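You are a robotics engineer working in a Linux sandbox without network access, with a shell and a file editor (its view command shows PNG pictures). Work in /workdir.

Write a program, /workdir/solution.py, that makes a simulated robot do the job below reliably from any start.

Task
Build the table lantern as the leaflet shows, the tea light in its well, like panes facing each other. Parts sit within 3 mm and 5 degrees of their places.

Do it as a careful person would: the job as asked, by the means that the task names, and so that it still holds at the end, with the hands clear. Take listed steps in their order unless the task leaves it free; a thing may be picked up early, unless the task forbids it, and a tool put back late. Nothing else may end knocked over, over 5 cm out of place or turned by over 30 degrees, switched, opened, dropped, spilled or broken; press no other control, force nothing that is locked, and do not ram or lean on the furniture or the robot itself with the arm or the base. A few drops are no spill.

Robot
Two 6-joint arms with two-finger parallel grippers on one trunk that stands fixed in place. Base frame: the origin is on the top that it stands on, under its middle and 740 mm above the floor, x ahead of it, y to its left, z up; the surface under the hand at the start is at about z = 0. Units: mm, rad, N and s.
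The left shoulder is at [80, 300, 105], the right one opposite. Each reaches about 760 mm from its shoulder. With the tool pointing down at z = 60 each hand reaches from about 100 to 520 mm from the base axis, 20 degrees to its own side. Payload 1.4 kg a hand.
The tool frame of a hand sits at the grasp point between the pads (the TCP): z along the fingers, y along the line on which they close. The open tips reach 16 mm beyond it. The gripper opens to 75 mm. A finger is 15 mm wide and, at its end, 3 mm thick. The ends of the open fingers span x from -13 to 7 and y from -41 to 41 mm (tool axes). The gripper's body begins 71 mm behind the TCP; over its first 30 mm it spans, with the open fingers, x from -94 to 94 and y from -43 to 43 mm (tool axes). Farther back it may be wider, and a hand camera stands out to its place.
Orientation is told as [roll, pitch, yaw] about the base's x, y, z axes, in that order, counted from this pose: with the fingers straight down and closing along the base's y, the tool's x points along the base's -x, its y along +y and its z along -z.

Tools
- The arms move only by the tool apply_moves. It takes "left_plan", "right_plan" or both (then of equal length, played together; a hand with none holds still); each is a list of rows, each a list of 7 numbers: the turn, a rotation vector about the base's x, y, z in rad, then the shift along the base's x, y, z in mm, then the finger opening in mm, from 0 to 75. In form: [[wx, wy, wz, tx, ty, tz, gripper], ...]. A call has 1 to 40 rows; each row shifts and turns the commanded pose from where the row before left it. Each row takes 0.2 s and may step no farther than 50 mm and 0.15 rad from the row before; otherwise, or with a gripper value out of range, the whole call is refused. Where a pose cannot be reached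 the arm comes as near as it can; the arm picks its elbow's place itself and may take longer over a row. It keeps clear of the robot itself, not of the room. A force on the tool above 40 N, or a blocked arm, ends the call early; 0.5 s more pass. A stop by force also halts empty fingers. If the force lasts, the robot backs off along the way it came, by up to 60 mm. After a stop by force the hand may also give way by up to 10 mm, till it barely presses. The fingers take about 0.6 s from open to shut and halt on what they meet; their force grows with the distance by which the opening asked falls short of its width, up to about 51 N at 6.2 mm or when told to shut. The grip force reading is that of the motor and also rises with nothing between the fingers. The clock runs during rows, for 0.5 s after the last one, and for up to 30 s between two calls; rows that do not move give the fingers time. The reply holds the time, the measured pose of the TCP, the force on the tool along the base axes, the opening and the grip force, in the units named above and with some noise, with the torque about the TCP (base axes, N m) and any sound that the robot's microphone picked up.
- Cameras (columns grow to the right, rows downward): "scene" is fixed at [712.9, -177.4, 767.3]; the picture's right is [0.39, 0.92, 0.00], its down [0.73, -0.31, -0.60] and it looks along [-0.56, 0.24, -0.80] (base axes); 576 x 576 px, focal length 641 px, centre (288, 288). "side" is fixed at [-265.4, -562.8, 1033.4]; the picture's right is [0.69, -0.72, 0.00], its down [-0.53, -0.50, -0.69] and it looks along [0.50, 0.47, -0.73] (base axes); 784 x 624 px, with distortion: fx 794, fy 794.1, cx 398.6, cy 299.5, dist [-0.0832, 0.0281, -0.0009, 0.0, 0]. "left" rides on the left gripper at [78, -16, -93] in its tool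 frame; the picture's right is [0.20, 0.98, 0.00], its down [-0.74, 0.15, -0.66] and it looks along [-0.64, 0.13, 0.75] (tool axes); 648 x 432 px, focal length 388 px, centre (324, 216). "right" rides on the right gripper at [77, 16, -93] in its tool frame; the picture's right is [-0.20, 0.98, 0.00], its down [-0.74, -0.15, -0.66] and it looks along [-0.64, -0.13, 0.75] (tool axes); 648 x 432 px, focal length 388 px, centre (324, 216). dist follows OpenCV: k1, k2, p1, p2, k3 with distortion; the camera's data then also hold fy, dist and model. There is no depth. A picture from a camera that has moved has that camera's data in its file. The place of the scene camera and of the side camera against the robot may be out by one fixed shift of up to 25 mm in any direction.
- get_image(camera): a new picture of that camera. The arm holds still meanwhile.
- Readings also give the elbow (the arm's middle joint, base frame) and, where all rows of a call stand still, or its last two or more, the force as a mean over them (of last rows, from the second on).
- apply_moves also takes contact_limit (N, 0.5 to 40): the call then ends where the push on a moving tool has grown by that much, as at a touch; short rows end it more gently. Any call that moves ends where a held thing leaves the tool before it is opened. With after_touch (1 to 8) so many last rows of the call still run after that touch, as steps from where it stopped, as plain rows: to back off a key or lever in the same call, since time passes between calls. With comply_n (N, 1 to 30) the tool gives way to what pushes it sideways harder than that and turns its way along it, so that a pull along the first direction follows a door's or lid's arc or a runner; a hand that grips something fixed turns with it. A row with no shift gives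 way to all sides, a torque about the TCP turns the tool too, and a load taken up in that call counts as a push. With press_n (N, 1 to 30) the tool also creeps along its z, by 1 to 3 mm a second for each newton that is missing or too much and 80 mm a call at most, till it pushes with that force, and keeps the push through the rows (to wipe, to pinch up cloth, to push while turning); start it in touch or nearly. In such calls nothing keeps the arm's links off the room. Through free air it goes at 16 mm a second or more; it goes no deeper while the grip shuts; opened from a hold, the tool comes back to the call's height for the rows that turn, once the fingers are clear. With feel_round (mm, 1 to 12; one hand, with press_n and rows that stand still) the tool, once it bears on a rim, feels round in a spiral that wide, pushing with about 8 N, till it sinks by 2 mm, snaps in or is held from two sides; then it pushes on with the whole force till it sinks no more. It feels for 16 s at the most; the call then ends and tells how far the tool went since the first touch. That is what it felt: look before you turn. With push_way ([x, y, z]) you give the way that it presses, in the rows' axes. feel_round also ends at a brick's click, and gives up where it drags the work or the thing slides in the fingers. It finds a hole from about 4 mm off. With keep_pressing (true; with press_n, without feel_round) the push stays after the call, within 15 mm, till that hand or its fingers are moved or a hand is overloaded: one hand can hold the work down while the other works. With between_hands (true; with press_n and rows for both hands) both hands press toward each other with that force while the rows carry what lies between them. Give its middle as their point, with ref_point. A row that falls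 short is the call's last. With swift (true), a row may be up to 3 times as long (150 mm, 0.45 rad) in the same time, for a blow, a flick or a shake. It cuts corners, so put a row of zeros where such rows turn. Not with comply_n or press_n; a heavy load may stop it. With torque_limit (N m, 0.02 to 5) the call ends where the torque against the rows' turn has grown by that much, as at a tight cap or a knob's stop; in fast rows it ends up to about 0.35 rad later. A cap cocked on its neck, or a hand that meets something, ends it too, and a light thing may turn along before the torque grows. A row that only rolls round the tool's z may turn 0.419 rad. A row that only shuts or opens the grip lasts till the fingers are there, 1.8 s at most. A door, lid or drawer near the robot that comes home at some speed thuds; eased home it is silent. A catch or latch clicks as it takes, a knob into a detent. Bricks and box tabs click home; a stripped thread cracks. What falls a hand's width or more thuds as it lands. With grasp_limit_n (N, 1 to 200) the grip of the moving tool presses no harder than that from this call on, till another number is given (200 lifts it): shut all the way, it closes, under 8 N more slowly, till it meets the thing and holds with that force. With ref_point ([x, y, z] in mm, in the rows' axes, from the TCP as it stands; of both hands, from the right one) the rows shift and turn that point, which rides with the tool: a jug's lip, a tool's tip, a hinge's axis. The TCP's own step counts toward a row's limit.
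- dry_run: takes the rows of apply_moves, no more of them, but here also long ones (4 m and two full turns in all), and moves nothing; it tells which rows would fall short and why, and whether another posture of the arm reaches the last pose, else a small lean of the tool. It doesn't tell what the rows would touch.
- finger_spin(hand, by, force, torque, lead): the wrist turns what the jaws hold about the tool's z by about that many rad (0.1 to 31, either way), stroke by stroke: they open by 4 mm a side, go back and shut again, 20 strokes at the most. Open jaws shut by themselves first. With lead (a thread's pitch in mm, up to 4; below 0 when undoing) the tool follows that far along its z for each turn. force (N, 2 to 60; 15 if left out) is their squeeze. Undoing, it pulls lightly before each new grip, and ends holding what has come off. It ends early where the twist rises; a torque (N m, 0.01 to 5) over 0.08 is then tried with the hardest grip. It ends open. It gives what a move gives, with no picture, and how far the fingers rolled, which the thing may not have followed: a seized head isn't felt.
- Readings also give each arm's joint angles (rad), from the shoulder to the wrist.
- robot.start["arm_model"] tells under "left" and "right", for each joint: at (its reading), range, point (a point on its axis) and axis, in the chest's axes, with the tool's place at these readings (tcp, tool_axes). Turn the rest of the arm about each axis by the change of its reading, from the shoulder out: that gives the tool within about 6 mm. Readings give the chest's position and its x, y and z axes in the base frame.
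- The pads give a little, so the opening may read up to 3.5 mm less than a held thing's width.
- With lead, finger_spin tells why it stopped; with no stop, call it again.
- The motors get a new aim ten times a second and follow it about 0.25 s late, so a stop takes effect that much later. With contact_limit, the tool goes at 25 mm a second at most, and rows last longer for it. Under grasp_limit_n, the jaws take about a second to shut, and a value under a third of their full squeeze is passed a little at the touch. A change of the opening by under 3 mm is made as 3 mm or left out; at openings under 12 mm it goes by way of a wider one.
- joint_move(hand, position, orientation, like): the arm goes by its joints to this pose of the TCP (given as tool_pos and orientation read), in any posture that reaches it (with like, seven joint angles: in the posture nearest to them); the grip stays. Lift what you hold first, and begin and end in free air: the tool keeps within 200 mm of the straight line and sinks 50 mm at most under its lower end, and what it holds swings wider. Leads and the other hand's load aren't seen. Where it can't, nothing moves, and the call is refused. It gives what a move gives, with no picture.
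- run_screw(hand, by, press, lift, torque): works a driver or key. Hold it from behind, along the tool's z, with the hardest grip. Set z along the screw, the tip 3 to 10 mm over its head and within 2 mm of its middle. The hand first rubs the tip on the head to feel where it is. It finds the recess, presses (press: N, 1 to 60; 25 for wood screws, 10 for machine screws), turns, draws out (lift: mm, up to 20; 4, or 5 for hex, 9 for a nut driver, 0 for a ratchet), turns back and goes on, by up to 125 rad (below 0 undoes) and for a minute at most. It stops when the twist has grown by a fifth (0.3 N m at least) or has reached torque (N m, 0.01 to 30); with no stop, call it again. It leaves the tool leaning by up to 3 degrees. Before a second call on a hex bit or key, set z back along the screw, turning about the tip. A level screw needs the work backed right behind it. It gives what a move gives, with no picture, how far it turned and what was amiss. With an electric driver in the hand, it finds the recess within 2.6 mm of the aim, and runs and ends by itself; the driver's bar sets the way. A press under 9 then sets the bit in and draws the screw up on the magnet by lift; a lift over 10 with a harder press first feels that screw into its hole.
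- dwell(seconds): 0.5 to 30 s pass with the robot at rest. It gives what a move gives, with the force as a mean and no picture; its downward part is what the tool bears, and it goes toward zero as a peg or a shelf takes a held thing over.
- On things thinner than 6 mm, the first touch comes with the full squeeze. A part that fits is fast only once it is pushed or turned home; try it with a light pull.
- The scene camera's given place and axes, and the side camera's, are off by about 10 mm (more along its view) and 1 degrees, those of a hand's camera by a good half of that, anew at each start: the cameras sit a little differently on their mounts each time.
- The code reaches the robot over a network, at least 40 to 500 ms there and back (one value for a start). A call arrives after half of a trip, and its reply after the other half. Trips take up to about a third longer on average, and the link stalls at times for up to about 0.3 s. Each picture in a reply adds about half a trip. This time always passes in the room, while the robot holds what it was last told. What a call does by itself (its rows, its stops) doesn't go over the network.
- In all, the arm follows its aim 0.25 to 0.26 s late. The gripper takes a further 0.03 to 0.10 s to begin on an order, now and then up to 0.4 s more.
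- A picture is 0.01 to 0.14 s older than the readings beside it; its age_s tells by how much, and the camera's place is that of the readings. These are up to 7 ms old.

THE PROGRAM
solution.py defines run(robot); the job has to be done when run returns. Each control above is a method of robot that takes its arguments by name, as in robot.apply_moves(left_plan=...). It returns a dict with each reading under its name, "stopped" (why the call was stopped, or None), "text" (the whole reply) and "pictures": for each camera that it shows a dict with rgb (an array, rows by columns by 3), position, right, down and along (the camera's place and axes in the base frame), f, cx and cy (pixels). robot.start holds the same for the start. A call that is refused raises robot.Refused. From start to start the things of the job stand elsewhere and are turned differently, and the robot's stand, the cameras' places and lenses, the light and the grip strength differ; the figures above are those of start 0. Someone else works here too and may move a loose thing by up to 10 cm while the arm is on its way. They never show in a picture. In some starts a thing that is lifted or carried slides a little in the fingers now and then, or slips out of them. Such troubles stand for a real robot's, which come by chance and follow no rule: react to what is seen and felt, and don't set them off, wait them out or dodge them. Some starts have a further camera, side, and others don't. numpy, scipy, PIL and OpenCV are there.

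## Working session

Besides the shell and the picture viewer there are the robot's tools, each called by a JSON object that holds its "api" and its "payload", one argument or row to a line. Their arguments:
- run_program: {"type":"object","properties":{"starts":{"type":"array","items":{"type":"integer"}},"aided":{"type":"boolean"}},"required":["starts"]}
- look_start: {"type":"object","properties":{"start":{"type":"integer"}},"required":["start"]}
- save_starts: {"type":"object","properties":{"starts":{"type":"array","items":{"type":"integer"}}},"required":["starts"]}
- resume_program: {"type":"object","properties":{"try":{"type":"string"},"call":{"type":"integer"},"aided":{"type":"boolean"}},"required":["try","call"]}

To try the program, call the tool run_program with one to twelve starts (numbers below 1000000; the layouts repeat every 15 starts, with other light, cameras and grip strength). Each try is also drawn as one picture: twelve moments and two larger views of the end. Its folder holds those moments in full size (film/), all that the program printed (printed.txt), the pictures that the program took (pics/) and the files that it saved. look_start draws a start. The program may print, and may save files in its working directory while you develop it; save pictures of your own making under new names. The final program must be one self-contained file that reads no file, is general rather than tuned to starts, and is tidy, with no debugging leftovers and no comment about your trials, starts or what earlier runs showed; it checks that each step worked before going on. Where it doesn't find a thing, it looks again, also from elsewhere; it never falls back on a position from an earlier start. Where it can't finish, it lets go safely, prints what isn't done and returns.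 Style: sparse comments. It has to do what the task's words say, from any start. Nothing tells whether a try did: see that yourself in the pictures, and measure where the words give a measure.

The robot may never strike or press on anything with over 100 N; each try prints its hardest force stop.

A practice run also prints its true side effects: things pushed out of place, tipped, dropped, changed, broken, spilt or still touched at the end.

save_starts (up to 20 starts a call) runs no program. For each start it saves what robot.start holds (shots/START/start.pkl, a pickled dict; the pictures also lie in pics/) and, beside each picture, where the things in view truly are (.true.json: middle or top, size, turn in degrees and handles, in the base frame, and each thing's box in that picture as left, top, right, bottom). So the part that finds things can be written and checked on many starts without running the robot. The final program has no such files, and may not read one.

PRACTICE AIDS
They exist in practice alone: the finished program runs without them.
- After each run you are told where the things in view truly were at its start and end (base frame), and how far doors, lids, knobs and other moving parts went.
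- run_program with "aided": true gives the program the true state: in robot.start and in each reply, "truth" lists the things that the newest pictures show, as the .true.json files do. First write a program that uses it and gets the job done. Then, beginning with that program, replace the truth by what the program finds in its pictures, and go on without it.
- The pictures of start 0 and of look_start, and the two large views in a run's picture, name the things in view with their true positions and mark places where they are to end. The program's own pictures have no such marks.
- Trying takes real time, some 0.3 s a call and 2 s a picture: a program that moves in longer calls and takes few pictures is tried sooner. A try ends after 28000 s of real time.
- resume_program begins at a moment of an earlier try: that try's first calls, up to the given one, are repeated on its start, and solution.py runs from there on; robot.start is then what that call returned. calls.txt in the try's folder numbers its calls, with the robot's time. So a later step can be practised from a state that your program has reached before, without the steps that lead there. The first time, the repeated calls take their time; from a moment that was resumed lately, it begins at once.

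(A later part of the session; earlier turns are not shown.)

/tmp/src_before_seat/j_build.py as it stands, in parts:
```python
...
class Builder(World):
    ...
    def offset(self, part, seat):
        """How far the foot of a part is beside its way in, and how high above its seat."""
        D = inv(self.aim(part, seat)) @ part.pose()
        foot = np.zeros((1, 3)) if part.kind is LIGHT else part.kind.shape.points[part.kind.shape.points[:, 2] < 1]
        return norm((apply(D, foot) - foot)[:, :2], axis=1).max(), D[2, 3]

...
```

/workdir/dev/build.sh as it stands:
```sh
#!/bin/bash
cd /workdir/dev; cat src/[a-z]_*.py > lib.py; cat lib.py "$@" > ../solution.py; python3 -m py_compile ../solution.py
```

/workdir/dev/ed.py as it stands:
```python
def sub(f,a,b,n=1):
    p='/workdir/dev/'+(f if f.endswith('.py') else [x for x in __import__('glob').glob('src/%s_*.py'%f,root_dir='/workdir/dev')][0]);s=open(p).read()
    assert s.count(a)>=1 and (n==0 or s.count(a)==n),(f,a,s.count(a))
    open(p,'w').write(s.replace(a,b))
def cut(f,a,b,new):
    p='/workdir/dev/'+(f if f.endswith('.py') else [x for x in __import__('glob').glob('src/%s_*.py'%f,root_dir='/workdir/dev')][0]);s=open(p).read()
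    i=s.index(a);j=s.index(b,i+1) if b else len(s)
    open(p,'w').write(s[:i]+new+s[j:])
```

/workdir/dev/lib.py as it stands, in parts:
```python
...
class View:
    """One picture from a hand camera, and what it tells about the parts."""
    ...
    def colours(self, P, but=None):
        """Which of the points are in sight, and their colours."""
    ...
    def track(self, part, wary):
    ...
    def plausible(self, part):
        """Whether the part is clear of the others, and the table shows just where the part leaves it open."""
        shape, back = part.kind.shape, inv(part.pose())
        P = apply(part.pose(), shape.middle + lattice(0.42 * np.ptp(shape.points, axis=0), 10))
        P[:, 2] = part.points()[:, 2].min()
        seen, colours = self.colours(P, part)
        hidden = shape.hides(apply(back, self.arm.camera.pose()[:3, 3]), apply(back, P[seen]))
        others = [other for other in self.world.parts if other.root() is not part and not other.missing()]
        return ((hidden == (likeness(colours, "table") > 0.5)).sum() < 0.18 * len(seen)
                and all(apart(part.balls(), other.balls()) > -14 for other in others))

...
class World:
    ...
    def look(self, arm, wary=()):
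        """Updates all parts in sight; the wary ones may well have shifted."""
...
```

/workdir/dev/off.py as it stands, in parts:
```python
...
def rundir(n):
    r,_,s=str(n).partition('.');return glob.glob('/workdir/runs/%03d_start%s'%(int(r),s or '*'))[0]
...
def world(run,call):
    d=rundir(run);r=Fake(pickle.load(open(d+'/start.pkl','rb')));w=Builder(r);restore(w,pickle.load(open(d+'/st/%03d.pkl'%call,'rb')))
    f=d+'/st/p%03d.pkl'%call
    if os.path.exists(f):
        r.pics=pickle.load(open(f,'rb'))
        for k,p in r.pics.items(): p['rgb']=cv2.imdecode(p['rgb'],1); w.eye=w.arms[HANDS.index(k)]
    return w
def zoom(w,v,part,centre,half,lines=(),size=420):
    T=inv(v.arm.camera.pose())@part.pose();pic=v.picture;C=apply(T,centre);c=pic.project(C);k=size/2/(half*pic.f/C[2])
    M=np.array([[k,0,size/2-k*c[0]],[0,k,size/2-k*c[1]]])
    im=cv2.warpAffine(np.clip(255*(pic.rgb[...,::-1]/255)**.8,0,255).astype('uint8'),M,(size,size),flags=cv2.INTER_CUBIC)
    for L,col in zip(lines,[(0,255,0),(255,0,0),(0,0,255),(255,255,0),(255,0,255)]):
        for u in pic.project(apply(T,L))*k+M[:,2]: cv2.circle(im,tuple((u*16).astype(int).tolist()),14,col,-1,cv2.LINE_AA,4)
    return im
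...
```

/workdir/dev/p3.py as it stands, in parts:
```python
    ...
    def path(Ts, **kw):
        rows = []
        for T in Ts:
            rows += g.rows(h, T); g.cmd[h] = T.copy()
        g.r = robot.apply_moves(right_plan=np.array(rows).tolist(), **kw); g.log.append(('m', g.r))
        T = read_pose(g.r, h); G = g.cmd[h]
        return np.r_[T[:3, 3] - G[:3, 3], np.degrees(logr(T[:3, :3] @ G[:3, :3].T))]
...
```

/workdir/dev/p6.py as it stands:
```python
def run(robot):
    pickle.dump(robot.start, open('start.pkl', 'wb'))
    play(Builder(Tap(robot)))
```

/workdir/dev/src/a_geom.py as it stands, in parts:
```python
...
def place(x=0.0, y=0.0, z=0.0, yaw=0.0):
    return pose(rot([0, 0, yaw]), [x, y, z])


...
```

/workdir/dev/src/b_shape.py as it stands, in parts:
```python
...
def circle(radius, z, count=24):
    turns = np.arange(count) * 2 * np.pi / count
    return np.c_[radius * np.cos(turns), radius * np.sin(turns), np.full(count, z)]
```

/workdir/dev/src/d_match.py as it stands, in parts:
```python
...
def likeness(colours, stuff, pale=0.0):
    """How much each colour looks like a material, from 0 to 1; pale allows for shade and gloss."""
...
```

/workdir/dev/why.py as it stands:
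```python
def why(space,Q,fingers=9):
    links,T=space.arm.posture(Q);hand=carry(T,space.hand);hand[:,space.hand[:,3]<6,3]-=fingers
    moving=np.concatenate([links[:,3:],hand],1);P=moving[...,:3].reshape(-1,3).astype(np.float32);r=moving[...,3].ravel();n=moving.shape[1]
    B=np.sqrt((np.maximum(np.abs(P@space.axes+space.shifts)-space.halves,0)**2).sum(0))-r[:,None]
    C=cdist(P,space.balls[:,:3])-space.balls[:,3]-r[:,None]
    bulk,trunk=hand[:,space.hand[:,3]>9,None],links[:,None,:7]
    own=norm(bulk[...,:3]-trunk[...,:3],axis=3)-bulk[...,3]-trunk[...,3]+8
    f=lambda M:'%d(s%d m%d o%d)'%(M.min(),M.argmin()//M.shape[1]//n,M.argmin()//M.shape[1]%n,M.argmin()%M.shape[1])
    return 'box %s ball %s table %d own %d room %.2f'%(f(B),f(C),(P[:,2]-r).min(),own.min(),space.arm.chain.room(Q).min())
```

```bash
cd /workdir/dev && cat > /tmp/e.py <<'EOF'
from ed import *
sub('h','''        return ((hidden == (likeness(colours, "table") > 0.5)).sum() < 0.12 * len(seen)'''.replace('0.12','0.18'),'''        table = likeness(colours, "table") > 0.5
        return (len(seen) > 0.3 * len(P) and (hidden & table).mean() < 0.05 and (hidden | table).mean() > 0.82''')
sub('h','''        seen, colours = self.colours(P, part)
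        hidden''','''        seen, colours = self.colours(P, part)
        hidden''')
EOF
PYTHONPATH=. python3 /tmp/e.py; ./build.sh debug.py p6.py; cat > /tmp/t.py <<'EOF'
exec(open('/workdir/dev/off.py').read())
w=world('27.27',23)
for p in w.parts[:6]: p.lost=True;p.offset.value=place(z=-500)
w.look(w.eye);os.system('cp ov/000.jpg ov/a.jpg')
w=world('27.21',41);w.look(w.eye);p=w.light
ims=[]
for run,c0 in (('27.22',40),('27.23',40)):
  fs=[int(os.path.basename(f)[:-4]) for f in sorted(glob.glob(rundir(run)+'/st/[0-9]*.pkl'))]
  for c in [c for c in fs if c>c0][2:4]:
    w=world(run,c);v=View(w,w.eye);v.track(w.light,True)
    ims.append(zoom(w,v,w.light,[0,0,20],26,[np.vstack([circle(3,16.5,8),circle(5,25,8),circle(1,37,8)])],380))
cv2.imwrite('/workdir/dev/v.png',np.vstack([np.hstack(ims),cv2.resize(cv2.imread('ov/a.jpg'),None,fx=.5,fy=.5)[:,np.minimum(np.arange(1520),647)]]))
EOF
python3 /tmp/t.py | cut -c1-200
```

```text
look right base 0.94/56; tea li 0.83/20; !star p 0.34/16 LOST: top frame roof post holder pane holderTraceback (most recent call last):
  File "/tmp/t.py", line 5, in <module>
    w=world('27.21',41);w.look(w.eye);p=w.light
  File "<string>", line 19, in world
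FileNotFoundError: [Errno 2] No such file or directory: '/workdir/runs/027_start21/st/041.pkl'
```

View /workdir/dev/v.png

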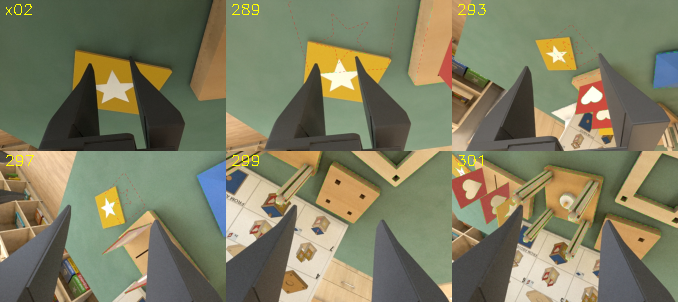

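```bash
cd /workdir/dev && sed -i "/27.21',41/d" /tmp/t.py && python3 /tmp/t.py | cut -c1-200
```

```text
look right base 0.94/56; tea li 0.83/20; !star p 0.34/16 LOST: top frame roof post holder pane holder
```

View /workdir/dev/v.png

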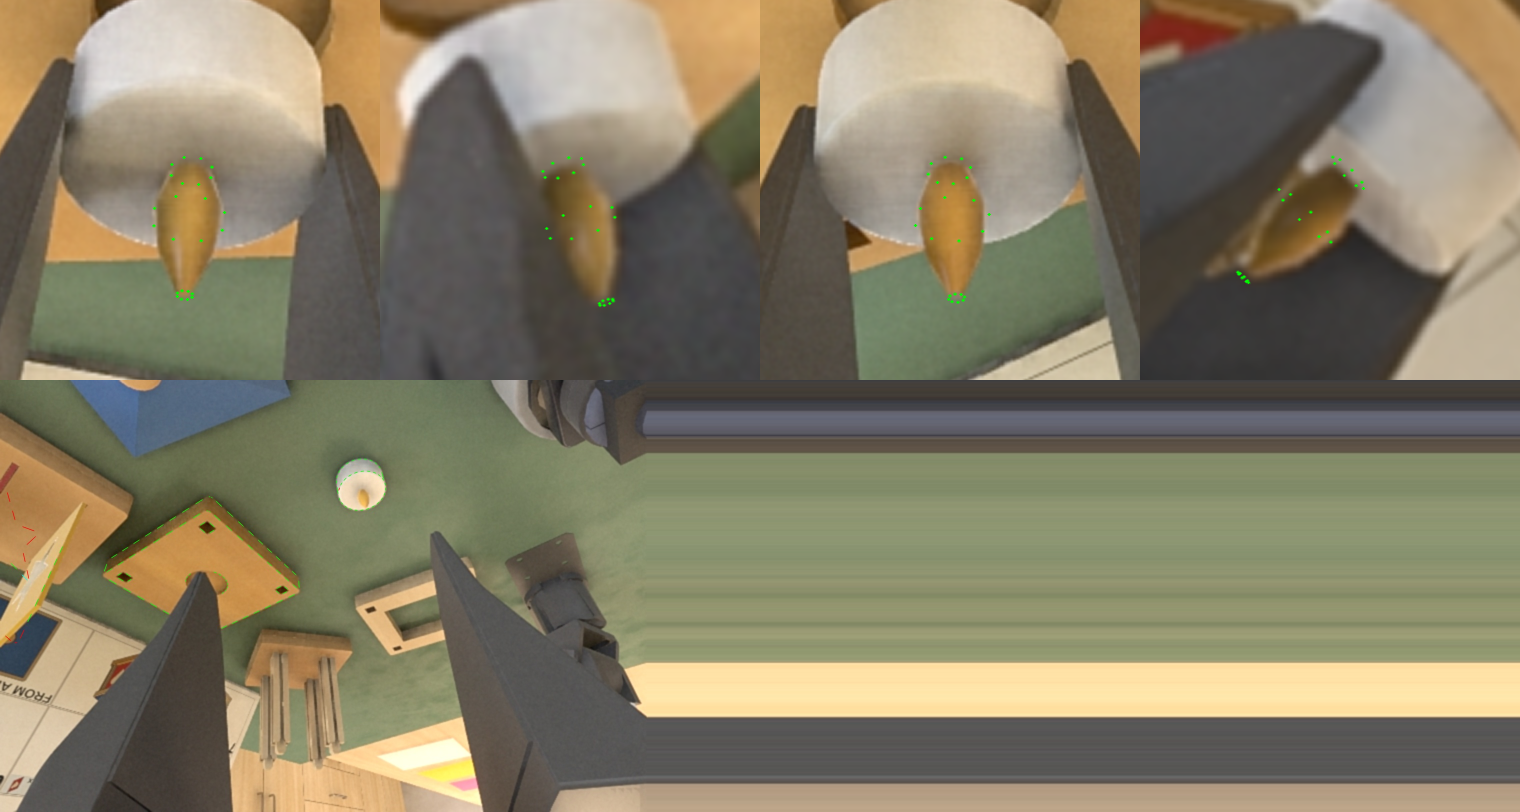

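```bash
cd /workdir/dev && ls && wc -l src/* && cat src/a_geom.py src/b_shape.py src/c_parts.py
```

```text
build.sh
common.py
debug.py
dv.py
e1.py
e2.py
ed.py
ev.sh
feas.py
fing.pkl
fing.py
kin.py
lg.sh
lib.py
lib_grid.py
m0.png
m1.pkl
m1.png
m1.py
m2.py
m3.py
m4.py
m5.py
meas.py
mont.py
off.py
p1.py
p2.py
p3.py
p4.py
p5.py
p6.py
p7.py
p8.py
parts0.py
plan0.py
probe_lib.py
res.sh
src
src_grid
t1.py
t2.py
t_dry.py
t_find.py
t_surv.py
tri.py
v.png
why.py
x0.py
  108 src/a_geom.py
   94 src/b_shape.py
  213 src/c_parts.py
  218 src/d_match.py
  144 src/e_belief.py
  226 src/f_arm.py
   92 src/g_space.py
  186 src/h_view.py
  158 src/i_world.py
   85 src/j_build.py
  264 src/k_build.py
 1788 total
"""Builds the table lantern: tea light, four posts, star panes, heart panes, top frame, roof.

The hand cameras match 3D edge models of the parts. One Kalman filter holds the poses of all parts
and the errors of both arms, and every part is steered into its seat from that estimate.
"""
import contextlib
import functools
import itertools

import cv2
import numpy as np
from scipy.linalg import block_diag
from scipy.spatial import ConvexHull
from scipy.spatial.distance import cdist
from scipy.spatial.transform import Rotation

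HANDS = ("left", "right")
JOINTS = [0, 1, 3, 4, 5, 6]
DOWN = np.diag([-1.0, 1.0, -1.0])
DEG = np.pi / 180
RNG = np.random.default_rng(0)
norm = np.linalg.norm


class Failed(Exception):
    """A step could not be done."""


class BadHold(Failed):
    """The part has to be put down and taken anew."""


# ---------------------------------------------------------------- poses

def rot(v):
    return Rotation.from_rotvec(v).as_matrix()


def rotvec(R):
    return Rotation.from_matrix(R).as_rotvec()


def pose(R, p):
    T = np.zeros(R.shape[:-2] + (4, 4))
    T[..., :3, :3], T[..., :3, 3], T[..., 3, 3] = R, p, 1
    return T


def place(x=0.0, y=0.0, z=0.0, yaw=0.0):
    return pose(rot([0, 0, yaw]), [x, y, z])


def inv(T):
    return pose(T[:3, :3].T, -T[:3, :3].T @ T[:3, 3])


def apply(T, P):
    return np.asarray(P) @ T[:3, :3].T + T[:3, 3]


def nudge(v):
    """Pose of a small motion [rotation vector, shift]."""
    return pose(rot(v[:3]), v[3:])


def between(A, B):
    """Motion from A to B in A's axes."""
    D = inv(A) @ B
    return np.r_[rotvec(D[:3, :3]), D[:3, 3]]


def distance(A, B):
    """How far two poses are apart, a turn counted by the way of a point 150 mm out."""
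    way = between(A, B)
    return max(norm(way[3:]), 150 * norm(way[:3]))


def adjoint(T):
    R = T[:3, :3]
    return np.block([[R, np.zeros((3, 3))], [np.cross(T[:3, 3], R.T).T, R]])


def yaw_of(T):
    return np.arctan2(T[1, 0], T[0, 0])


def tilt_of(T):
    return np.arccos(np.clip(T[2, 2], -1, 1))


def tool_axes(heading, lean, roll=0.0):
    return Rotation.from_euler("ZYZ", np.stack([heading, -lean, roll], -1)).as_matrix() @ DOWN


def spread(turn, shift):
    """Covariance of a pose from standard deviations in degrees and mm."""
    return np.diag(np.r_[np.ones(3) * turn * DEG, np.ones(3) * shift] ** 2)


def in_axes(cov, T):
    """The covariance of a motion, as it acts on something that rides at T."""
    return adjoint(inv(T)) @ cov @ adjoint(inv(T)).T


def ramp(x, low, high):
    return np.clip((x - low) / (high - low), 0, 1)


# ---------------------------------------------------------------- shapes

CREASE, RIM, OUTLINE, PRINT = range(4)
STUFFS = ["wood", "birch", "yellow", "red", "blue", "white", "dark"]
LOAD_BALL = 10.0
UP = np.array([0.0, 0.0, 1.0])
CORNERS = np.array([[1.0, 1.0], [-1.0, 1.0], [-1.0, -1.0], [1.0, -1.0]])


class Shape:
    """Convex solids that hide things, and edges to match. A RIM has a dark hollow beside its first face."""

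    def __init__(self, stuff):
        self.stuff = stuff
        self.solids, self.edges = [], []

    def solid(self, points):
        points = np.asarray(points, float)
        planes = np.unique(ConvexHull(points).equations.round(5), axis=0)
        middle = (points.min(0) + points.max(0)) / 2
        self.solids.append((planes, middle, norm(points - middle, axis=1).max(), points))

    def edge(self, a, b, first, second, kind=CREASE, stuff=None):
        """Seen from outside, the first face lies to the left of the way from a to b."""
        self.edges.append(np.r_[a, b, first, second, kind, STUFFS.index(stuff or self.stuff)])

    def loft(self, rings, solid=True, stuff=None, foot=True):
        """A body through counter-clockwise rings, given from the bottom up."""
        rings = np.array(rings)
        ahead = np.roll(rings, -1, 1)
        sides = np.cross((ahead - rings)[:-1], rings[1:] - rings[:-1])
        sides /= norm(sides, axis=2, keepdims=True)
        caps = np.tile(UP, (1, rings.shape[1], 1))
        faces = np.concatenate([-caps, sides, caps])
        for k, i in np.ndindex(rings.shape[:2]):
            lines = [(rings[k, i], ahead[k, i], faces[k + 1, i], faces[k, i])] if k or foot else []
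            if k < len(sides):
                lines.append((rings[k, i], rings[k + 1, i], sides[k, i - 1], sides[k, i]))
            for a, b, first, second in lines:
                self.edge(a, b, first, second, OUTLINE if first @ second > 0.8 else CREASE, stuff)
        if solid:
            self.solid(rings.reshape(-1, 3))

    def hollow(self, outline, kind=RIM, up=1):
        for a, b in zip(outline, np.roll(outline, -1, 0)):
            wall = np.cross(UP, b - a) / norm(b - a)
            self.edge(*((b, a) if up > 0 else (a, b)), UP * up, wall, kind)

    def done(self, blocks=None):
        """Adds boxes to keep clear of, and balls that stand for the shape while it is carried."""
        self.edges = np.array(self.edges)
        self.points = np.vstack([s[3] for s in self.solids])
        self.corners = self.points[ConvexHull(self.points).vertices]
        self.middle = (self.points.min(0) + self.points.max(0)) / 2
        blocks = [np.array(b, float) for b in blocks or [s[3] for s in self.solids]]
        self.boxes = [((b.min(0) + b.max(0)) / 2, np.ptp(b, axis=0) / 2) for b in blocks]
        centres = np.vstack([middle + lattice(np.maximum(half - 7, 0), 19) for middle, half in self.boxes])
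        self.balls = np.c_[centres, np.full(len(centres), LOAD_BALL)]
        return self

    def hides(self, eye, P, grow=0.0):
        """Which points lie behind this shape as seen from the eye, all in the shape's axes."""
        hidden = np.zeros(len(P), bool)
        rays = P - eye
        length = (rays * rays).sum(1)
        for planes, middle, radius, _ in self.solids:
            t = np.clip(rays @ (middle - eye) / length, 0, 1)
            near = np.flatnonzero(~hidden & (norm(eye + rays * t[:, None] - middle, axis=1) < radius + 2 * abs(grow)))
            if len(near):
                rate = rays[near] @ planes[:, :3].T
                rate[np.abs(rate) < 1e-9] = 1e-9
                t = (grow - planes[:, :3] @ eye - planes[:, 3]) / rate
                hidden[near] = np.where(rate < 0, t, 0).max(1, initial=0) < np.where(rate > 0, t, 1).min(1, initial=1)
        return hidden


def lattice(half, spacing):
    lines = [np.linspace(-h, h, int(np.ceil(2 * h / spacing)) + 1) if h > 2 else [0.0] for h in half]
    return np.array(list(itertools.product(*lines)))


def square(half, z, at=(0, 0), radius=0.0):
    xy = CORNERS * (np.asarray(half) - radius)
    if radius:
        turns = (np.arange(4)[:, None] + np.linspace(0, 1, 4)) * np.pi / 2
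        xy = (xy[:, None] + radius * np.stack([np.cos(turns), np.sin(turns)], -1)).reshape(-1, 2)
    return np.c_[xy + at, np.full(len(xy), z)]


def circle(radius, z, count=24):
    turns = np.arange(count) * 2 * np.pi / count
    return np.c_[radius * np.cos(turns), radius * np.sin(turns), np.full(count, z)]


# ---------------------------------------------------------------- the kit, in mm

PITCH = 52.0
BASE_TOP = 20.0
WELL_DEPTH = 4.0
POST_LENGTH = 132.0
TENON = 11.0
SHOULDER = BASE_TOP + POST_LENGTH - 2 * TENON
FRAME_HEIGHT = 16.0
PLUG = 8.0


def slab(half, low, high):
    return [square(half, z, radius=4) for z in (low, high)]


def base_shape():
    shape = Shape("wood")
    shape.loft(slab(66, 2.2, BASE_TOP))
    for corner in CORNERS:
        shape.hollow(square(5.25, BASE_TOP, corner * PITCH))
    shape.hollow(circle(19.8, BASE_TOP))
    return shape.done()


def holder_shape(half, height):
    shape = Shape("wood")
    shape.loft(slab(half, 2.1, height))
    return shape.done()


def frame_shape():
    shape = Shape("birch")
    outside = slab(66, 0, FRAME_HEIGHT)
    shape.loft(outside, solid=False)
    for z, up in ((0, -1), (FRAME_HEIGHT, 1)):
        shape.hollow(square(40, z), CREASE, up)
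        for corner in CORNERS:
            shape.hollow(square(5.5, z, corner * PITCH), RIM, up)
    for k in range(4):
        bar = np.vstack([np.roll(outside[0], -4 * k - 1, 0)[:6], np.roll(square(40, 0), -k, 0)[:2]])
        shape.solid(np.vstack([bar, bar + UP * FRAME_HEIGHT]))
    return shape.done()


def post_shape():
    """A square core with pointed ends and four ribs; the grooves between them flare at both ends."""
    shape = Shape("birch")
    low, high, groove = TENON, POST_LENGTH - TENON, 1.82
    shape.loft([square(3, 0), square(5, 3), square(5, POST_LENGTH - 3), square(3, POST_LENGTH)])
    levels = (low, 3.5), (low + 3, groove), (high - 3, groove), (high, 3.5)
    rib = [(x, y, z) for z, side in levels for x in (side, 9) for y in (side, 9)]
    X, Y = np.eye(3)[:2]
    lines = [((9, 9, low), (9, 9, high), X, Y, CREASE),
             ((9, groove, high - 3), (9, groove, low + 3), X, -Y, RIM),
             ((groove, 9, low + 3), (groove, 9, high - 3), Y, -X, RIM),
             ((9, 3.5, low), (9, 9, low), X, -UP, CREASE), ((9, 9, low), (3.5, 9, low), Y, -UP, CREASE),
             ((9, 3.5, high), (9, 9, high), UP, X, CREASE), ((9, 9, high), (3.5, 9, high), UP, Y, CREASE)]
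    for k in range(4):
        T = place(yaw=k * np.pi / 2)
        shape.solid(apply(T, rib))
        for *vectors, kind in lines:
            shape.edge(*apply(T, vectors), kind)
    return shape.done([[(-9, -9, low), (9, 9, high)], [(-5, -5, 0), (5, 5, POST_LENGTH)]])


def pane_shape(stuff, figure):
    shape = Shape(stuff)
    shape.loft([square((46, 1.5), 0), square((46, 1.5), 108)])
    for side in (-1, 1):
        outline = np.c_[figure[:, 0] * side, np.full(len(figure), 1.5 * side), figure[:, 1]]
        for a, b in zip(outline, np.roll(outline, -1, 0)):
            shape.edge(a, b, [0, side, 0], [0, side, 0], PRINT)
    return shape.done()


def star_figure():
    turns, radii = np.pi / 2 + np.arange(10) * np.pi / 5, np.tile([34.0, 14.3], 5)
    return np.c_[radii * np.cos(turns), 56.4 + radii * np.sin(turns)]


def heart_figure():
    turns = np.linspace(-32, 151, 10) * DEG
    lobe = np.c_[14.85 + 17 * np.cos(turns), 66.6 + 17 * np.sin(turns)]
    return np.vstack([[0, 25.0], lobe, lobe[-2::-1] * [-1, 1]])


def light_shape():
    shape = Shape("white")
    shape.loft([circle(19, 0.3), circle(19, 16.5)])
    shape.solid(np.vstack([circle(3, 16, 8), circle(5, 25, 8), circle(1, 37, 8)]))
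    return shape.done()


def roof_shape():
    shape = Shape("blue")
    shape.loft([square(60, PLUG), square(60, 12.2), square(14, 32.2)])
    shape.loft([circle(r, z, 20) for r, z in ((11, 32.2), (13, 38.5), (13, 54), (11.5, 56))], stuff="wood")
    shape.solid(np.vstack([square(37, 0), square(39, PLUG)]))
    return shape.done()


PAD = np.array([-2.0, 0.0, 10.0])


def grasp(point, lean, heading=0.0):
    """The tool's pose that puts the pads at a point of a part; angles in degrees."""
    R = tool_axes(heading * DEG, lean * DEG)
    return pose(R, point - R @ PAD)


def over(height, lean):
    """The height of the pads when the fingertips end at the given one."""
    return height + 6 * np.cos(lean * DEG) + 8 * abs(np.sin(lean * DEG))


class Kind:
    """A sort of part: how it looks, how it may lie on the table and how it is held.

    turns: how many turns about its z look alike; rests: the angles by which it may lie tipped;
    grasps: pairs of a cost and a tool pose; ends: 2 if it is the same upside down.
    """

    def __init__(self, name, shape, turns, rests=(0,), width=0, opening=0, force=0, grasps=(), ends=1):
        self.name, self.shape, self.rests = name, shape, np.array(rests) * DEG
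        self.width, self.opening, self.force = width, opening, force
        flips = place(), nudge(np.r_[np.pi, 0, 0, 2 * shape.middle])
        self.turns = np.array([place(yaw=2 * np.pi * k / turns) @ flip for flip in flips[:ends] for k in range(turns)])
        self.costs, self.grasps = np.array([g[0] for g in grasps]), np.array([g[1] for g in grasps])

    def lying(self, ways):
        """Poses for rows of: yaw, tip and spin, the place of the middle, and the height of the lowest point."""
        R = Rotation.from_euler("ZXZ", ways[:, :3]).as_matrix()
        lowest = (R[:, 2] @ self.shape.points.T).min(1)
        return pose(R, ways[:, 3:] - np.c_[R[:, :2] @ self.shape.middle, lowest])

    def fills(self, gap):
        return max(self.width - 4.5, 0.3 * self.width) < gap < self.width + 3

    def is_firm(self, hold):
        return 0 < apply(hold, PAD)[2] < self.shape.points[:, 2].max() - 4


PANE_GRASPS = [(abs(x) / 150 + abs(depth - 24) / 60 + lean / 150, grasp((x, 0, 108 - depth), lean))
               for lean in range(18, 90, 6) for depth in (13, 19, 27, 42) for x in (-32, -18, -6, 5, 16, 27)]
BASE = Kind("base", base_shape(), 4)
POST_HOLDER = Kind("post holder", holder_shape(60, 22), 4)
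PANE_HOLDER = Kind("pane holder", holder_shape((60, 95), 24), 2)
LIGHT = Kind("tea light", light_shape(), 24, (0, 90), 38, 62, 20,
             [(abs(lean - 10) / 40, grasp((0, 0, over(WELL_DEPTH + 1.5, lean)), lean)) for lean in range(0, 50, 10)])
POST = Kind("post", post_shape(), 4, (90,), 18, 42, 35,
            [(abs(z - 88) / 80 + abs(lean - 25) / 50, grasp((-2.5 * (lean > 40), 0, z), lean))
             for lean in range(15, 130, 10) for z in (45, 70, 88, 104)], ends=2)
STAR = Kind("star pane", pane_shape("yellow", star_figure()), 2, (90,), 3, 26, 35, PANE_GRASPS)
HEART = Kind("heart pane", pane_shape("red", heart_figure()), 2, (90,), 3, 26, 35, PANE_GRASPS)
FRAME = Kind("top frame", frame_shape(), 4, (0,), 26, 50, 50,
             [(abs(x) / 50 + lean / 60, grasp((x, y, over(2, lean)), lean))
              for lean in range(5, 60, 7) for x in (-18, 0, 18) for y in (-53, 53)])
ROOF = Kind("roof", roof_shape(), 4, (0,), 26, 54, 50,
            [(lean / 60, grasp((0, 0, over(37, lean)), lean, heading))
             for lean in range(5, 60, 7) for heading in range(0, 90, 15)])


# ---------------------------------------------------------------- the gripper, in tool axes

FINGER = np.array([[-48, 2.2, -31.4], [-18, 0.13, 1.53], [-5, 0.08, 15.76], [5.64, 0.11, 15.78],
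                   [6, 2.82, 15.92], [6.2, 7.56, -11.46], [6.25, 23.6, -50]])


def on_finger(points, side, gap):
    return (np.asarray(points, float) + [0, gap / 2, 0]) * [1, side, 1]


def finger_outline(gap):
    shape = Shape("dark")
    for side in (-1, 1):
        line = on_finger(FINGER, side, gap)[::-side]
        for a, b in zip(line, line[1:]):
            shape.edge(a, b, [1, 0, 0], [-1, 0, 0], OUTLINE)
    shape.solid(np.vstack([square((43, 56), z, (-44, 0)) for z in (-101, -71)]))
    return shape.done()


@functools.cache
def hand_shape(gap, camera=None):
    shape = Shape("dark")
    knuckle = [(6.2, 0.8, -11.5), (6.2, 7.6, -11.5), (-30, 0.8, -11.5), (-30, 5, -11.5)]
    tip = [(x, y, 15.9) for x in (-5, 6) for y in (0, 2.8)]
    root = [(6.3, 25, -53), (6.3, 26, -67), (6.3, 4, -67), (-10, 26, -75), (-88, 4, -75), (-88, 26, -75)]
    for side in (-1, 1):
        shape.solid(on_finger(tip + knuckle, side, gap))
        shape.solid(on_finger(root + knuckle, side, gap))
    shape.solid(np.vstack([square((44, 56 + gap / 2), z, (-43, 0)) for z in (-101, -63)]))
    if camera:
        shape.solid(np.vstack([square(36, z, (-44, 0)) for z in (-260, -101)]))
        shape.solid(np.vstack([lattice((20, 20, 20), 40) + camera, [(-20, 0, -135)]]))
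    return shape.done()


@functools.cache
def hand_balls(gap, camera):
    """Balls (centre, radius) that fill the gripper and its camera."""
    balls = [(-44, 0, -125, 34), (camera[0] + 8, camera[1], camera[2] - 8, 24)]
    balls += [(x, camera[1] / 2, -122, 14) for x in (0, 25, 50)]
    for side in (-1, 1):
        for z, radius in ((14, 2.2), (9.5, 2.6), (4, 3.2), (-3, 4), (-12, 5.2), (-24, 8), (-40, 12), (-58, 16)):
            far = min(-5, -19 + 0.9 * z) + radius * 0.7
            for x in np.linspace(far, 6.5 - radius * 0.8, int((6 - far) / (2 * radius)) + 2):
                balls.append((x, side * (gap / 2 + radius * 0.9), z, radius))
        balls += [(x, side * y, -87, 20) for x in (-15, -44, -73) for y in (14, 28 + gap / 4, 41 + gap / 2)]
    return np.array(balls, float)
```

```bash
cd /workdir/dev && cat src/d_match.py src/e_belief.py
```

```text
# ---------------------------------------------------------------- pictures

TABLE_COLOUR = np.array([100, 115, 84], np.float32)


def likeness(colours, stuff, pale=0.0):
    """How much each colour looks like a material, from 0 to 1; pale allows for shade and gloss."""
    r, g, b = np.moveaxis(np.asarray(colours, np.float32) + 5, -1, 0)
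    warm, deep = np.log(r / g), np.log(g / b)
    if stuff == "table":
        return ramp(-warm, 0.0, 0.08) * ramp(deep, 0.0, 0.1)
    if stuff == "wood":
        return ramp(warm + pale, 0.03, 0.14) * ramp(deep + pale, 0.12, 0.26)
    if stuff == "birch":
        return likeness(colours, "wood", pale) * ramp(3 * pale - warm, -0.31, -0.25)
    if stuff == "yellow":
        return ramp(warm + pale, 0.03, 0.14) * ramp(deep + 7 * pale, 0.6, 0.85)
    if stuff == "red":
        return ramp(warm - deep + 2 * pale, 0.05, 0.25) * ramp(warm + 1.5 * pale, 0.15, 0.3)
    if stuff == "blue":
        return ramp(1.5 * pale - deep, 0.05, 0.2) * ramp(1.5 * pale - warm, 0.05, 0.2)
    if stuff == "white":
        return ramp(warm + pale / 3, -0.08, 0.0) * ramp(-deep, -0.5, -0.36) * ramp(g, 50, 85)
    return ramp(-np.abs(deep - warm), -0.36, -0.2) * ramp(-g, -150, -110) * ramp(-warm, -0.36, -0.26)


def sample(image, uv):
    flat = uv.reshape(len(uv), -1, 2).astype(np.float32)
    values = cv2.remap(image, flat, None, cv2.INTER_LINEAR, borderMode=cv2.BORDER_REPLICATE)
    return values.reshape(uv.shape[:-1] + image.shape[2:])


class Picture:
    def __init__(self, data):
        self.f = data["f"]
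        self.centre = np.array([data["cx"], data["cy"]]) - 0.5
        axes = np.array([data["right"], data["down"], data["along"]]).T
        self.told = pose(Rotation.from_matrix(axes).as_matrix(), data["position"])
        self.rgb = cv2.GaussianBlur(np.asarray(data["rgb"], np.float32), (0, 0), 0.6)
        self.size = np.array(self.rgb.shape[1::-1])

    def table_colours(self):
        colours = self.rgb[::12, ::12].reshape(-1, 3)
        r, g, b = colours.T
        return colours[(r < 1.02 * g) & (b < 0.9 * g) & (g > 40)]

    def project(self, P):
        return self.f * P[..., :2] / np.maximum(P[..., 2:], 1.0) + self.centre

    def shows(self, P, border=3):
        uv = self.project(P)
        return (P[..., 2] > 15) & (uv > border).all(-1) & (uv < self.size - 1 - border).all(-1)

    def contrast(self, C, inside, outside, width):
        """For sets of points: how much of their outline has the one mask within and the other without."""
        uv = self.project(C)
        hull = np.take_along_axis(uv, (uv @ circle(1, 0, 12)[:, :2].T).argmax(1)[..., None], 1)[:, :, None]
        side = np.roll(hull, -1, 1) - hull
        length = norm(side, axis=3) + 1e-6
        on, out = hull + side * np.linspace(0.1, 0.9, 5)[:, None], side[..., ::-1] * [width, -width] / length[..., None]
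        return (sample(inside, on - out) * sample(outside, on + out) * length).mean(2).sum(1) / length.sum((1, 2))


class Stretches:
    """The visible edges of a shape at a pose in the camera's axes, cut into short stretches."""

    def __init__(self, picture, shape, T, blockers, step=12.0):
        eye = inv(T)[:3, 3]
        E = shape.edges
        to_eye = eye - (E[:, :3] + E[:, 3:6]) / 2
        facing = np.einsum("nkj,nj->kn", E[:, 6:12].reshape(-1, 2, 3), to_eye) / norm(to_eye, axis=1)
        (first, second), frontal = facing > 0, facing[0] > 0.3
        glancing = (facing.max(0) < 0.18) & (E[:, 12] == CREASE)
        use = np.flatnonzero(np.choose(E[:, 12].astype(int), [first | second, frontal, first ^ second, frontal]))
        way = E[use, 3:6] - E[use, :3]
        pixels = norm(np.cross(way, to_eye[use]), axis=1) / (to_eye[use] ** 2).sum(1) * picture.f
        counts = np.clip(np.round(pixels / step), 1, 24).astype(int)
        index, parts = np.repeat(use, counts), np.repeat(counts, counts)
        order = np.arange(len(index)) - np.repeat(np.cumsum(counts) - counts, counts)
        way = np.repeat(way, counts, 0) / parts[:, None]
        P = E[index, :3] + way * (order[:, None] + 0.5)
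        C = apply(T, P)
        along = picture.project(apply(T, P + way / 2)) - picture.project(apply(T, P - way / 2))
        length = norm(along, axis=1)
        keep = np.flatnonzero(picture.shows(C, 5) & (length > 2.5))
        keep = keep[~shape.hides(eye, P[keep], -0.12)]
        for other, U, grow in blockers:
            keep = keep[~other.hides(inv(U)[:3, 3], apply(inv(U), C[keep]), grow)]
        uv = picture.project(C)
        along /= np.maximum(length, 1e-6)[:, None]
        out = np.c_[-along[:, 1], along[:, 0]] * np.where(first[index], 1, -1)[:, None]
        kind = np.where((first ^ second)[index] & (E[index, 12] != RIM), OUTLINE, E[index, 12])

        # A crease right beside another edge can't be told from it.
        gap = uv[keep][None] - uv[keep][:, None]
        beside = ((np.abs((gap * out[keep][:, None]).sum(2)) < 3.5) & (norm(gap, axis=2) < step)
                  & (np.abs(along[keep] @ along[keep].T) > 0.98) & (index[keep][None] != index[keep][:, None]))
        keep = keep[~(beside.any(1) & (kind[keep] == CREASE))]

        self.picture = picture
        self.P, self.uv, self.along, self.out = P[keep], uv[keep], along[keep], out[keep]
        self.length, self.kind, self.index = length[keep], kind[keep], index[keep]
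        self.stuff = E[self.index, 13].astype(int)
        faint = (self.kind == CREASE) | glancing[self.index]
        self.worth = np.sqrt(np.minimum(self.length / step, 1)) * np.where(faint, 0.4, 1.0)

    def slopes(self, T):
        """Offsets of the stretches along their normals at pose T, and how they change with a nudge."""
        C = apply(T, self.P)
        across = np.c_[self.out, -(self.out * C[:, :2]).sum(1) / C[:, 2]] * (self.picture.f / C[:, 2:])
        across = across @ T[:3, :3]
        return ((self.picture.project(C) - self.uv) * self.out).sum(1), np.c_[np.cross(self.P, across), across]

    def search(self, reach, most=6):
        """The likeliest colour steps on each normal: their offsets and weights."""
        span = int(reach.max()) + 4
        offsets = np.arange(-span, span + 1.0)
        sideways = np.linspace(-0.33, 0.33, 5) * np.minimum(self.length, 14)[:, None]
        uv = (self.uv[:, None, None] + self.out[:, None, None] * offsets[:, None, None]
              + (self.along[:, None] * sideways[..., None])[:, None])
        profile = sample(self.picture.rgb, uv).mean(2)
        change = profile[:, 2:] - profile[:, :-2]
        steep = norm(change, axis=2)
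        before, mid, after = steep[:, 1:-3], steep[:, 2:-2], steep[:, 3:-1]
        inner, outer = (profile[:, :-6] + profile[:, 1:-5] * 3) / 4, (profile[:, 6:] + profile[:, 5:-1] * 3) / 4
        contrast = mid / (norm(profile[:, 3:-3], axis=2) + 40)
        weight = contrast ** 2 / (contrast ** 2 + 0.05 ** 2) * (0.7 + 0.3 * ramp(contrast, 0.05, 0.25))
        inside, outside = np.zeros_like(weight), np.zeros_like(weight)
        kind = self.kind[:, None]
        for s in np.unique(self.stuff):
            rows = self.stuff == s
            inside[rows] = likeness(inner[rows], STUFFS[s], 0.1)
            outside[rows] = likeness(outer[rows], STUFFS[s], 0.1 * (kind[rows] == CREASE))
        darker = change[:, 2:-2].sum(2) < 0
        weight *= (0.1 + 0.9 * inside) * np.select(
            [kind == RIM, kind == CREASE, kind == PRINT],
            [darker * (1 - 0.7 * likeness(outer, "table") * ramp(outer[..., 1], 60, 90)), 0.1 + 0.9 * outside,
             change[:, 2:-2, 2] > 0], 1 - 0.3 * outside)
        weight *= (mid >= before) & (mid > after) & (np.abs(offsets[3:-3]) <= reach[:, None])
        where = offsets[3:-3] + np.clip((after - before) / np.maximum(2 * (2 * mid - before - after), 1e-6), -0.5, 0.5)
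        best = np.argsort(-weight, axis=1)[:, :most]
        self.found, self.weight = np.take_along_axis(where, best, 1), np.take_along_axis(weight, best, 1)

    def pull(self, offsets, width):
        """For given offsets: how well each stretch is borne out, and the way to its colour step."""
        miss = self.found - offsets[..., None]
        fit = self.weight * np.exp(-0.5 * (miss / width) ** 2)
        best = fit.argmax(-1)[..., None]
        return np.take_along_axis(fit, best, -1)[..., 0], np.take_along_axis(miss, best, -1)[..., 0]


class Match:
    """The pose of a shape in a picture, near a guess with a given covariance."""

    def __init__(self, picture, shape, guess, cov, blockers=(), tries=240):
        self.T, self.support, self.share, self.size = guess, 0.0, 0.0, 0.0
        self.guess, self.stiff = guess, np.linalg.inv(cov)
        for stage in range(4):
            edges = Stretches(picture, shape, self.T, blockers)
            self.size = edges.worth.sum()
            if len(edges.P) < 6:
                self.support = self.share = 0.0
                return
            J = edges.slopes(self.T)[1]
            sigma = np.sqrt(np.einsum("ni,ij,nj->n", J, cov, J))
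            edges.search(np.clip(3 * sigma + 3, 4, (45, 12, 4, 4)[stage]), 6 if stage < 2 else 3)
            before = self.T
            if stage < 2:
                self.T = self.T @ nudge(self.best_draw(edges, J, cov, tries // (1 + stage)))
            self.settle(edges)
            if stage and np.abs(J @ between(before, self.T)).max() < 1:
                break

    def score(self):
        return self.support - 0.35 * self.size

    def best_draw(self, edges, J, cov, tries):
        """Draws poses that each meet a few colour steps exactly and keeps the best supported one."""
        home = between(self.T, self.guess)
        x, S = np.tile(home, (tries, 1)), np.tile(cov, (tries, 1, 1))
        odds = edges.weight[:, 0] * edges.worth / np.sqrt(np.bincount(edges.index)[edges.index]) + 1e-9
        for i in RNG.choice(len(J), (12, tries), p=odds / odds.sum()):
            gain = np.einsum("hij,hj->hi", S, J[i])
            var = (gain * J[i]).sum(1) + 0.5
            miss = edges.found[i] - (J[i] * x).sum(1)[:, None]
            chance = np.cumsum(edges.weight[i] ** 2 * np.exp(-0.4 * miss ** 2 / var[:, None]), 1)
            pick = (chance < (RNG.random(tries) * (chance[:, -1] + 0.03))[:, None]).sum(1)
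            gain *= (pick < miss.shape[1])[:, None]
            x += gain * (miss[np.arange(tries), pick % miss.shape[1]] / var)[:, None]
            S -= gain[:, :, None] * gain[:, None] / var[:, None, None]
        x[0] = 0

        def merit(x, width):
            return edges.pull(x @ J.T, width)[0] @ edges.worth - 0.3 * (((x - home) @ self.stiff) * (x - home)).sum(1)

        x = x[np.argsort(-merit(x, 1.8))[:16]]
        for width in (2.5, 1.8, 1.2, 1.0):
            fit, miss = edges.pull(x @ J.T, width)
            fit = fit * edges.worth * 2
            A = (J.T * fit[:, None]) @ J + self.stiff
            x += np.linalg.solve(A, ((fit * miss) @ J - (x - home) @ self.stiff)[..., None])[..., 0]
        return x[merit(x, 0.9).argmax()]

    def settle(self, edges):
        # Stretches of one edge share their error, so a long edge counts less than its length.
        trust = edges.worth / (0.3 ** 2 + 0.15 ** 2 * np.bincount(edges.index)[edges.index])
        for width in (1.3, 1.0, 0.8, 0.8):
            offsets, J = edges.slopes(self.T)
            fit, miss = edges.pull(offsets, width)
            self.info = (J.T * fit * trust) @ J
            drive = (fit * trust * miss) @ J
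            step = np.linalg.solve(self.info + self.stiff, drive + self.stiff @ between(self.T, self.guess))
            self.T, self.drive = self.T @ nudge(step), drive - self.info @ step
        self.edges, self.fit, self.miss = edges, fit, miss
        self.support = fit @ edges.worth
        self.share = self.support / self.size


# ---------------------------------------------------------------- the estimate

LIFT = 32.0
HOVER = 20.0


class Unknown:
    """A pose or a vector whose error the filter tracks."""

    def __init__(self, belief, value, cov):
        self.belief, self.value = belief, value
        self.span = slice(len(belief.cov), len(belief.cov) + len(cov))
        belief.cov = block_diag(belief.cov, cov)
        belief.unknowns.append(self)
        self.prior = cov

    def shift(self, step):
        self.value = self.value @ nudge(step) if self.value.ndim == 2 else self.value + step

    def loosen(self, cov):
        self.belief.cov[self.span, self.span] += cov

    def fade(self, keep, cov):
        """Keeps only a share of what was known, and fills up with the given uncertainty."""
        self.belief.cov[self.span] *= keep
        self.belief.cov[:, self.span] *= keep
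        self.loosen(cov * (1 - keep ** 2))

    def reset(self, value, cov):
        self.value, self.prior = value, cov
        self.fade(0, cov)


class Belief:
    def __init__(self):
        self.cov, self.unknowns = np.zeros((0, 0)), []

    def fuse(self, H, info, drive):
        """Takes in a measurement of H times the errors, given in information form."""
        cross = self.cov @ H.T
        gain = cross @ np.linalg.inv(np.eye(len(H)) + info @ H @ cross)
        self.cov -= gain @ info @ cross.T
        self.cov = (self.cov + self.cov.T) / 2
        step = gain @ drive
        for unknown in self.unknowns:
            unknown.shift(step[unknown.span])


class Body:
    """Something that rides on a parent (the table if None) at an uncertain offset."""

    def __init__(self, belief, parent, offset, cov):
        self.belief, self.parent, self.offset = belief, parent, Unknown(belief, offset, cov)

    def pose(self):
        return self.parent.pose() @ self.offset.value if self.parent else self.offset.value

    def slope(self):
        if self.parent:
            H = adjoint(inv(self.offset.value)) @ self.parent.slope()
        else:
            H = np.zeros((6, len(self.belief.cov)))
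        H[:, self.offset.span] += np.eye(6)
        return H

    def seen_from(self, other):
        """The pose in the other's axes, and how it depends on the errors."""
        T = inv(other.pose()) @ self.pose()
        return T, self.slope() - adjoint(inv(T)) @ other.slope()

    def move_to(self, parent):
        self.offset.value, H = self.seen_from(parent) if parent else (self.pose(), self.slope())
        self.parent = parent
        F = np.eye(len(self.belief.cov))
        F[self.offset.span] = H
        self.belief.cov = F @ self.belief.cov @ F.T


class Seat:
    """A place for a part on a body, or on the table if None; mouth: how high above it the part is free."""

    def __init__(self, body, offset, mouth):
        self.body, self.offset, self.mouth = body, offset, mouth

    def pose(self):
        return self.body.pose() @ self.offset if self.body else self.offset

    def jolt(self, share):
        if self.body:
            self.body.offset.loosen(self.body.unrest * share ** 2)

    def turned_like(self, part):
        return max(self.pose() @ part.kind.turns, key=lambda T: (T * part.pose())[:3, :3].sum())

    def offset_of(self, part):
        """How far the foot of a part is beside its way in, and how high above the seat."""
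        points, T, U = part.kind.shape.points, part.pose(), self.turned_like(part)
        heights = apply(U, points)[:, 2]
        foot = np.zeros((1, 3)) if part.kind is LIGHT else points[heights < heights.min() + 1]
        off = apply(T, foot) - apply(U, foot)
        return norm(off[:, :2], axis=1).max(), off[:, 2].mean()

    def way_out(self, part):
        return max(self.mouth + HOVER, LIFT) - self.offset_of(part)[1]

    def holds(self, part):
        D, middle = inv(self.turned_like(part)) @ part.pose(), part.kind.shape.middle
        angle = tilt_of(D) if part.kind is LIGHT else norm(rotvec(D[:3, :3]))
        return norm(apply(D, middle) - middle) < 2.5 and angle < 4 * DEG


class Part(Body):
    """seat: its last place; unrest: how far it may have shifted unseen; lost: the last good look didn't show it;
    unsure: it has shifted in the fingers, as only that hand has seen; tried: the arms and grasps used so far.
    """

    def __init__(self, belief, kind, seat=Seat(None, place(z=-500), 0), cov=spread(1, 1)):
        super().__init__(belief, seat.body, seat.offset, cov)
        self.kind, self.seat, self.unrest, self.lost = kind, seat, 2 * cov, seat.body is None
        self.done, self.unsure, self.misses, self.votes, self.tried = False, False, 0, 0.0, []

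    def middle(self):
        return apply(self.pose(), self.kind.shape.middle)

    def about_middle(self, cov):
        """The covariance of its pose for motions about its middle, in the table's axes."""
        return in_axes(cov, place(*-self.middle()) @ self.pose())

    def points(self):
        return apply(self.pose(), self.kind.shape.points)

    def balls(self):
        return carry(self.pose(), self.kind.shape.balls)

    def root(self):
        return self.parent if isinstance(self.parent, Part) else self

    def held(self):
        return self.root().parent is not None

    def missing(self):
        return self.lost or self.root().lost
```

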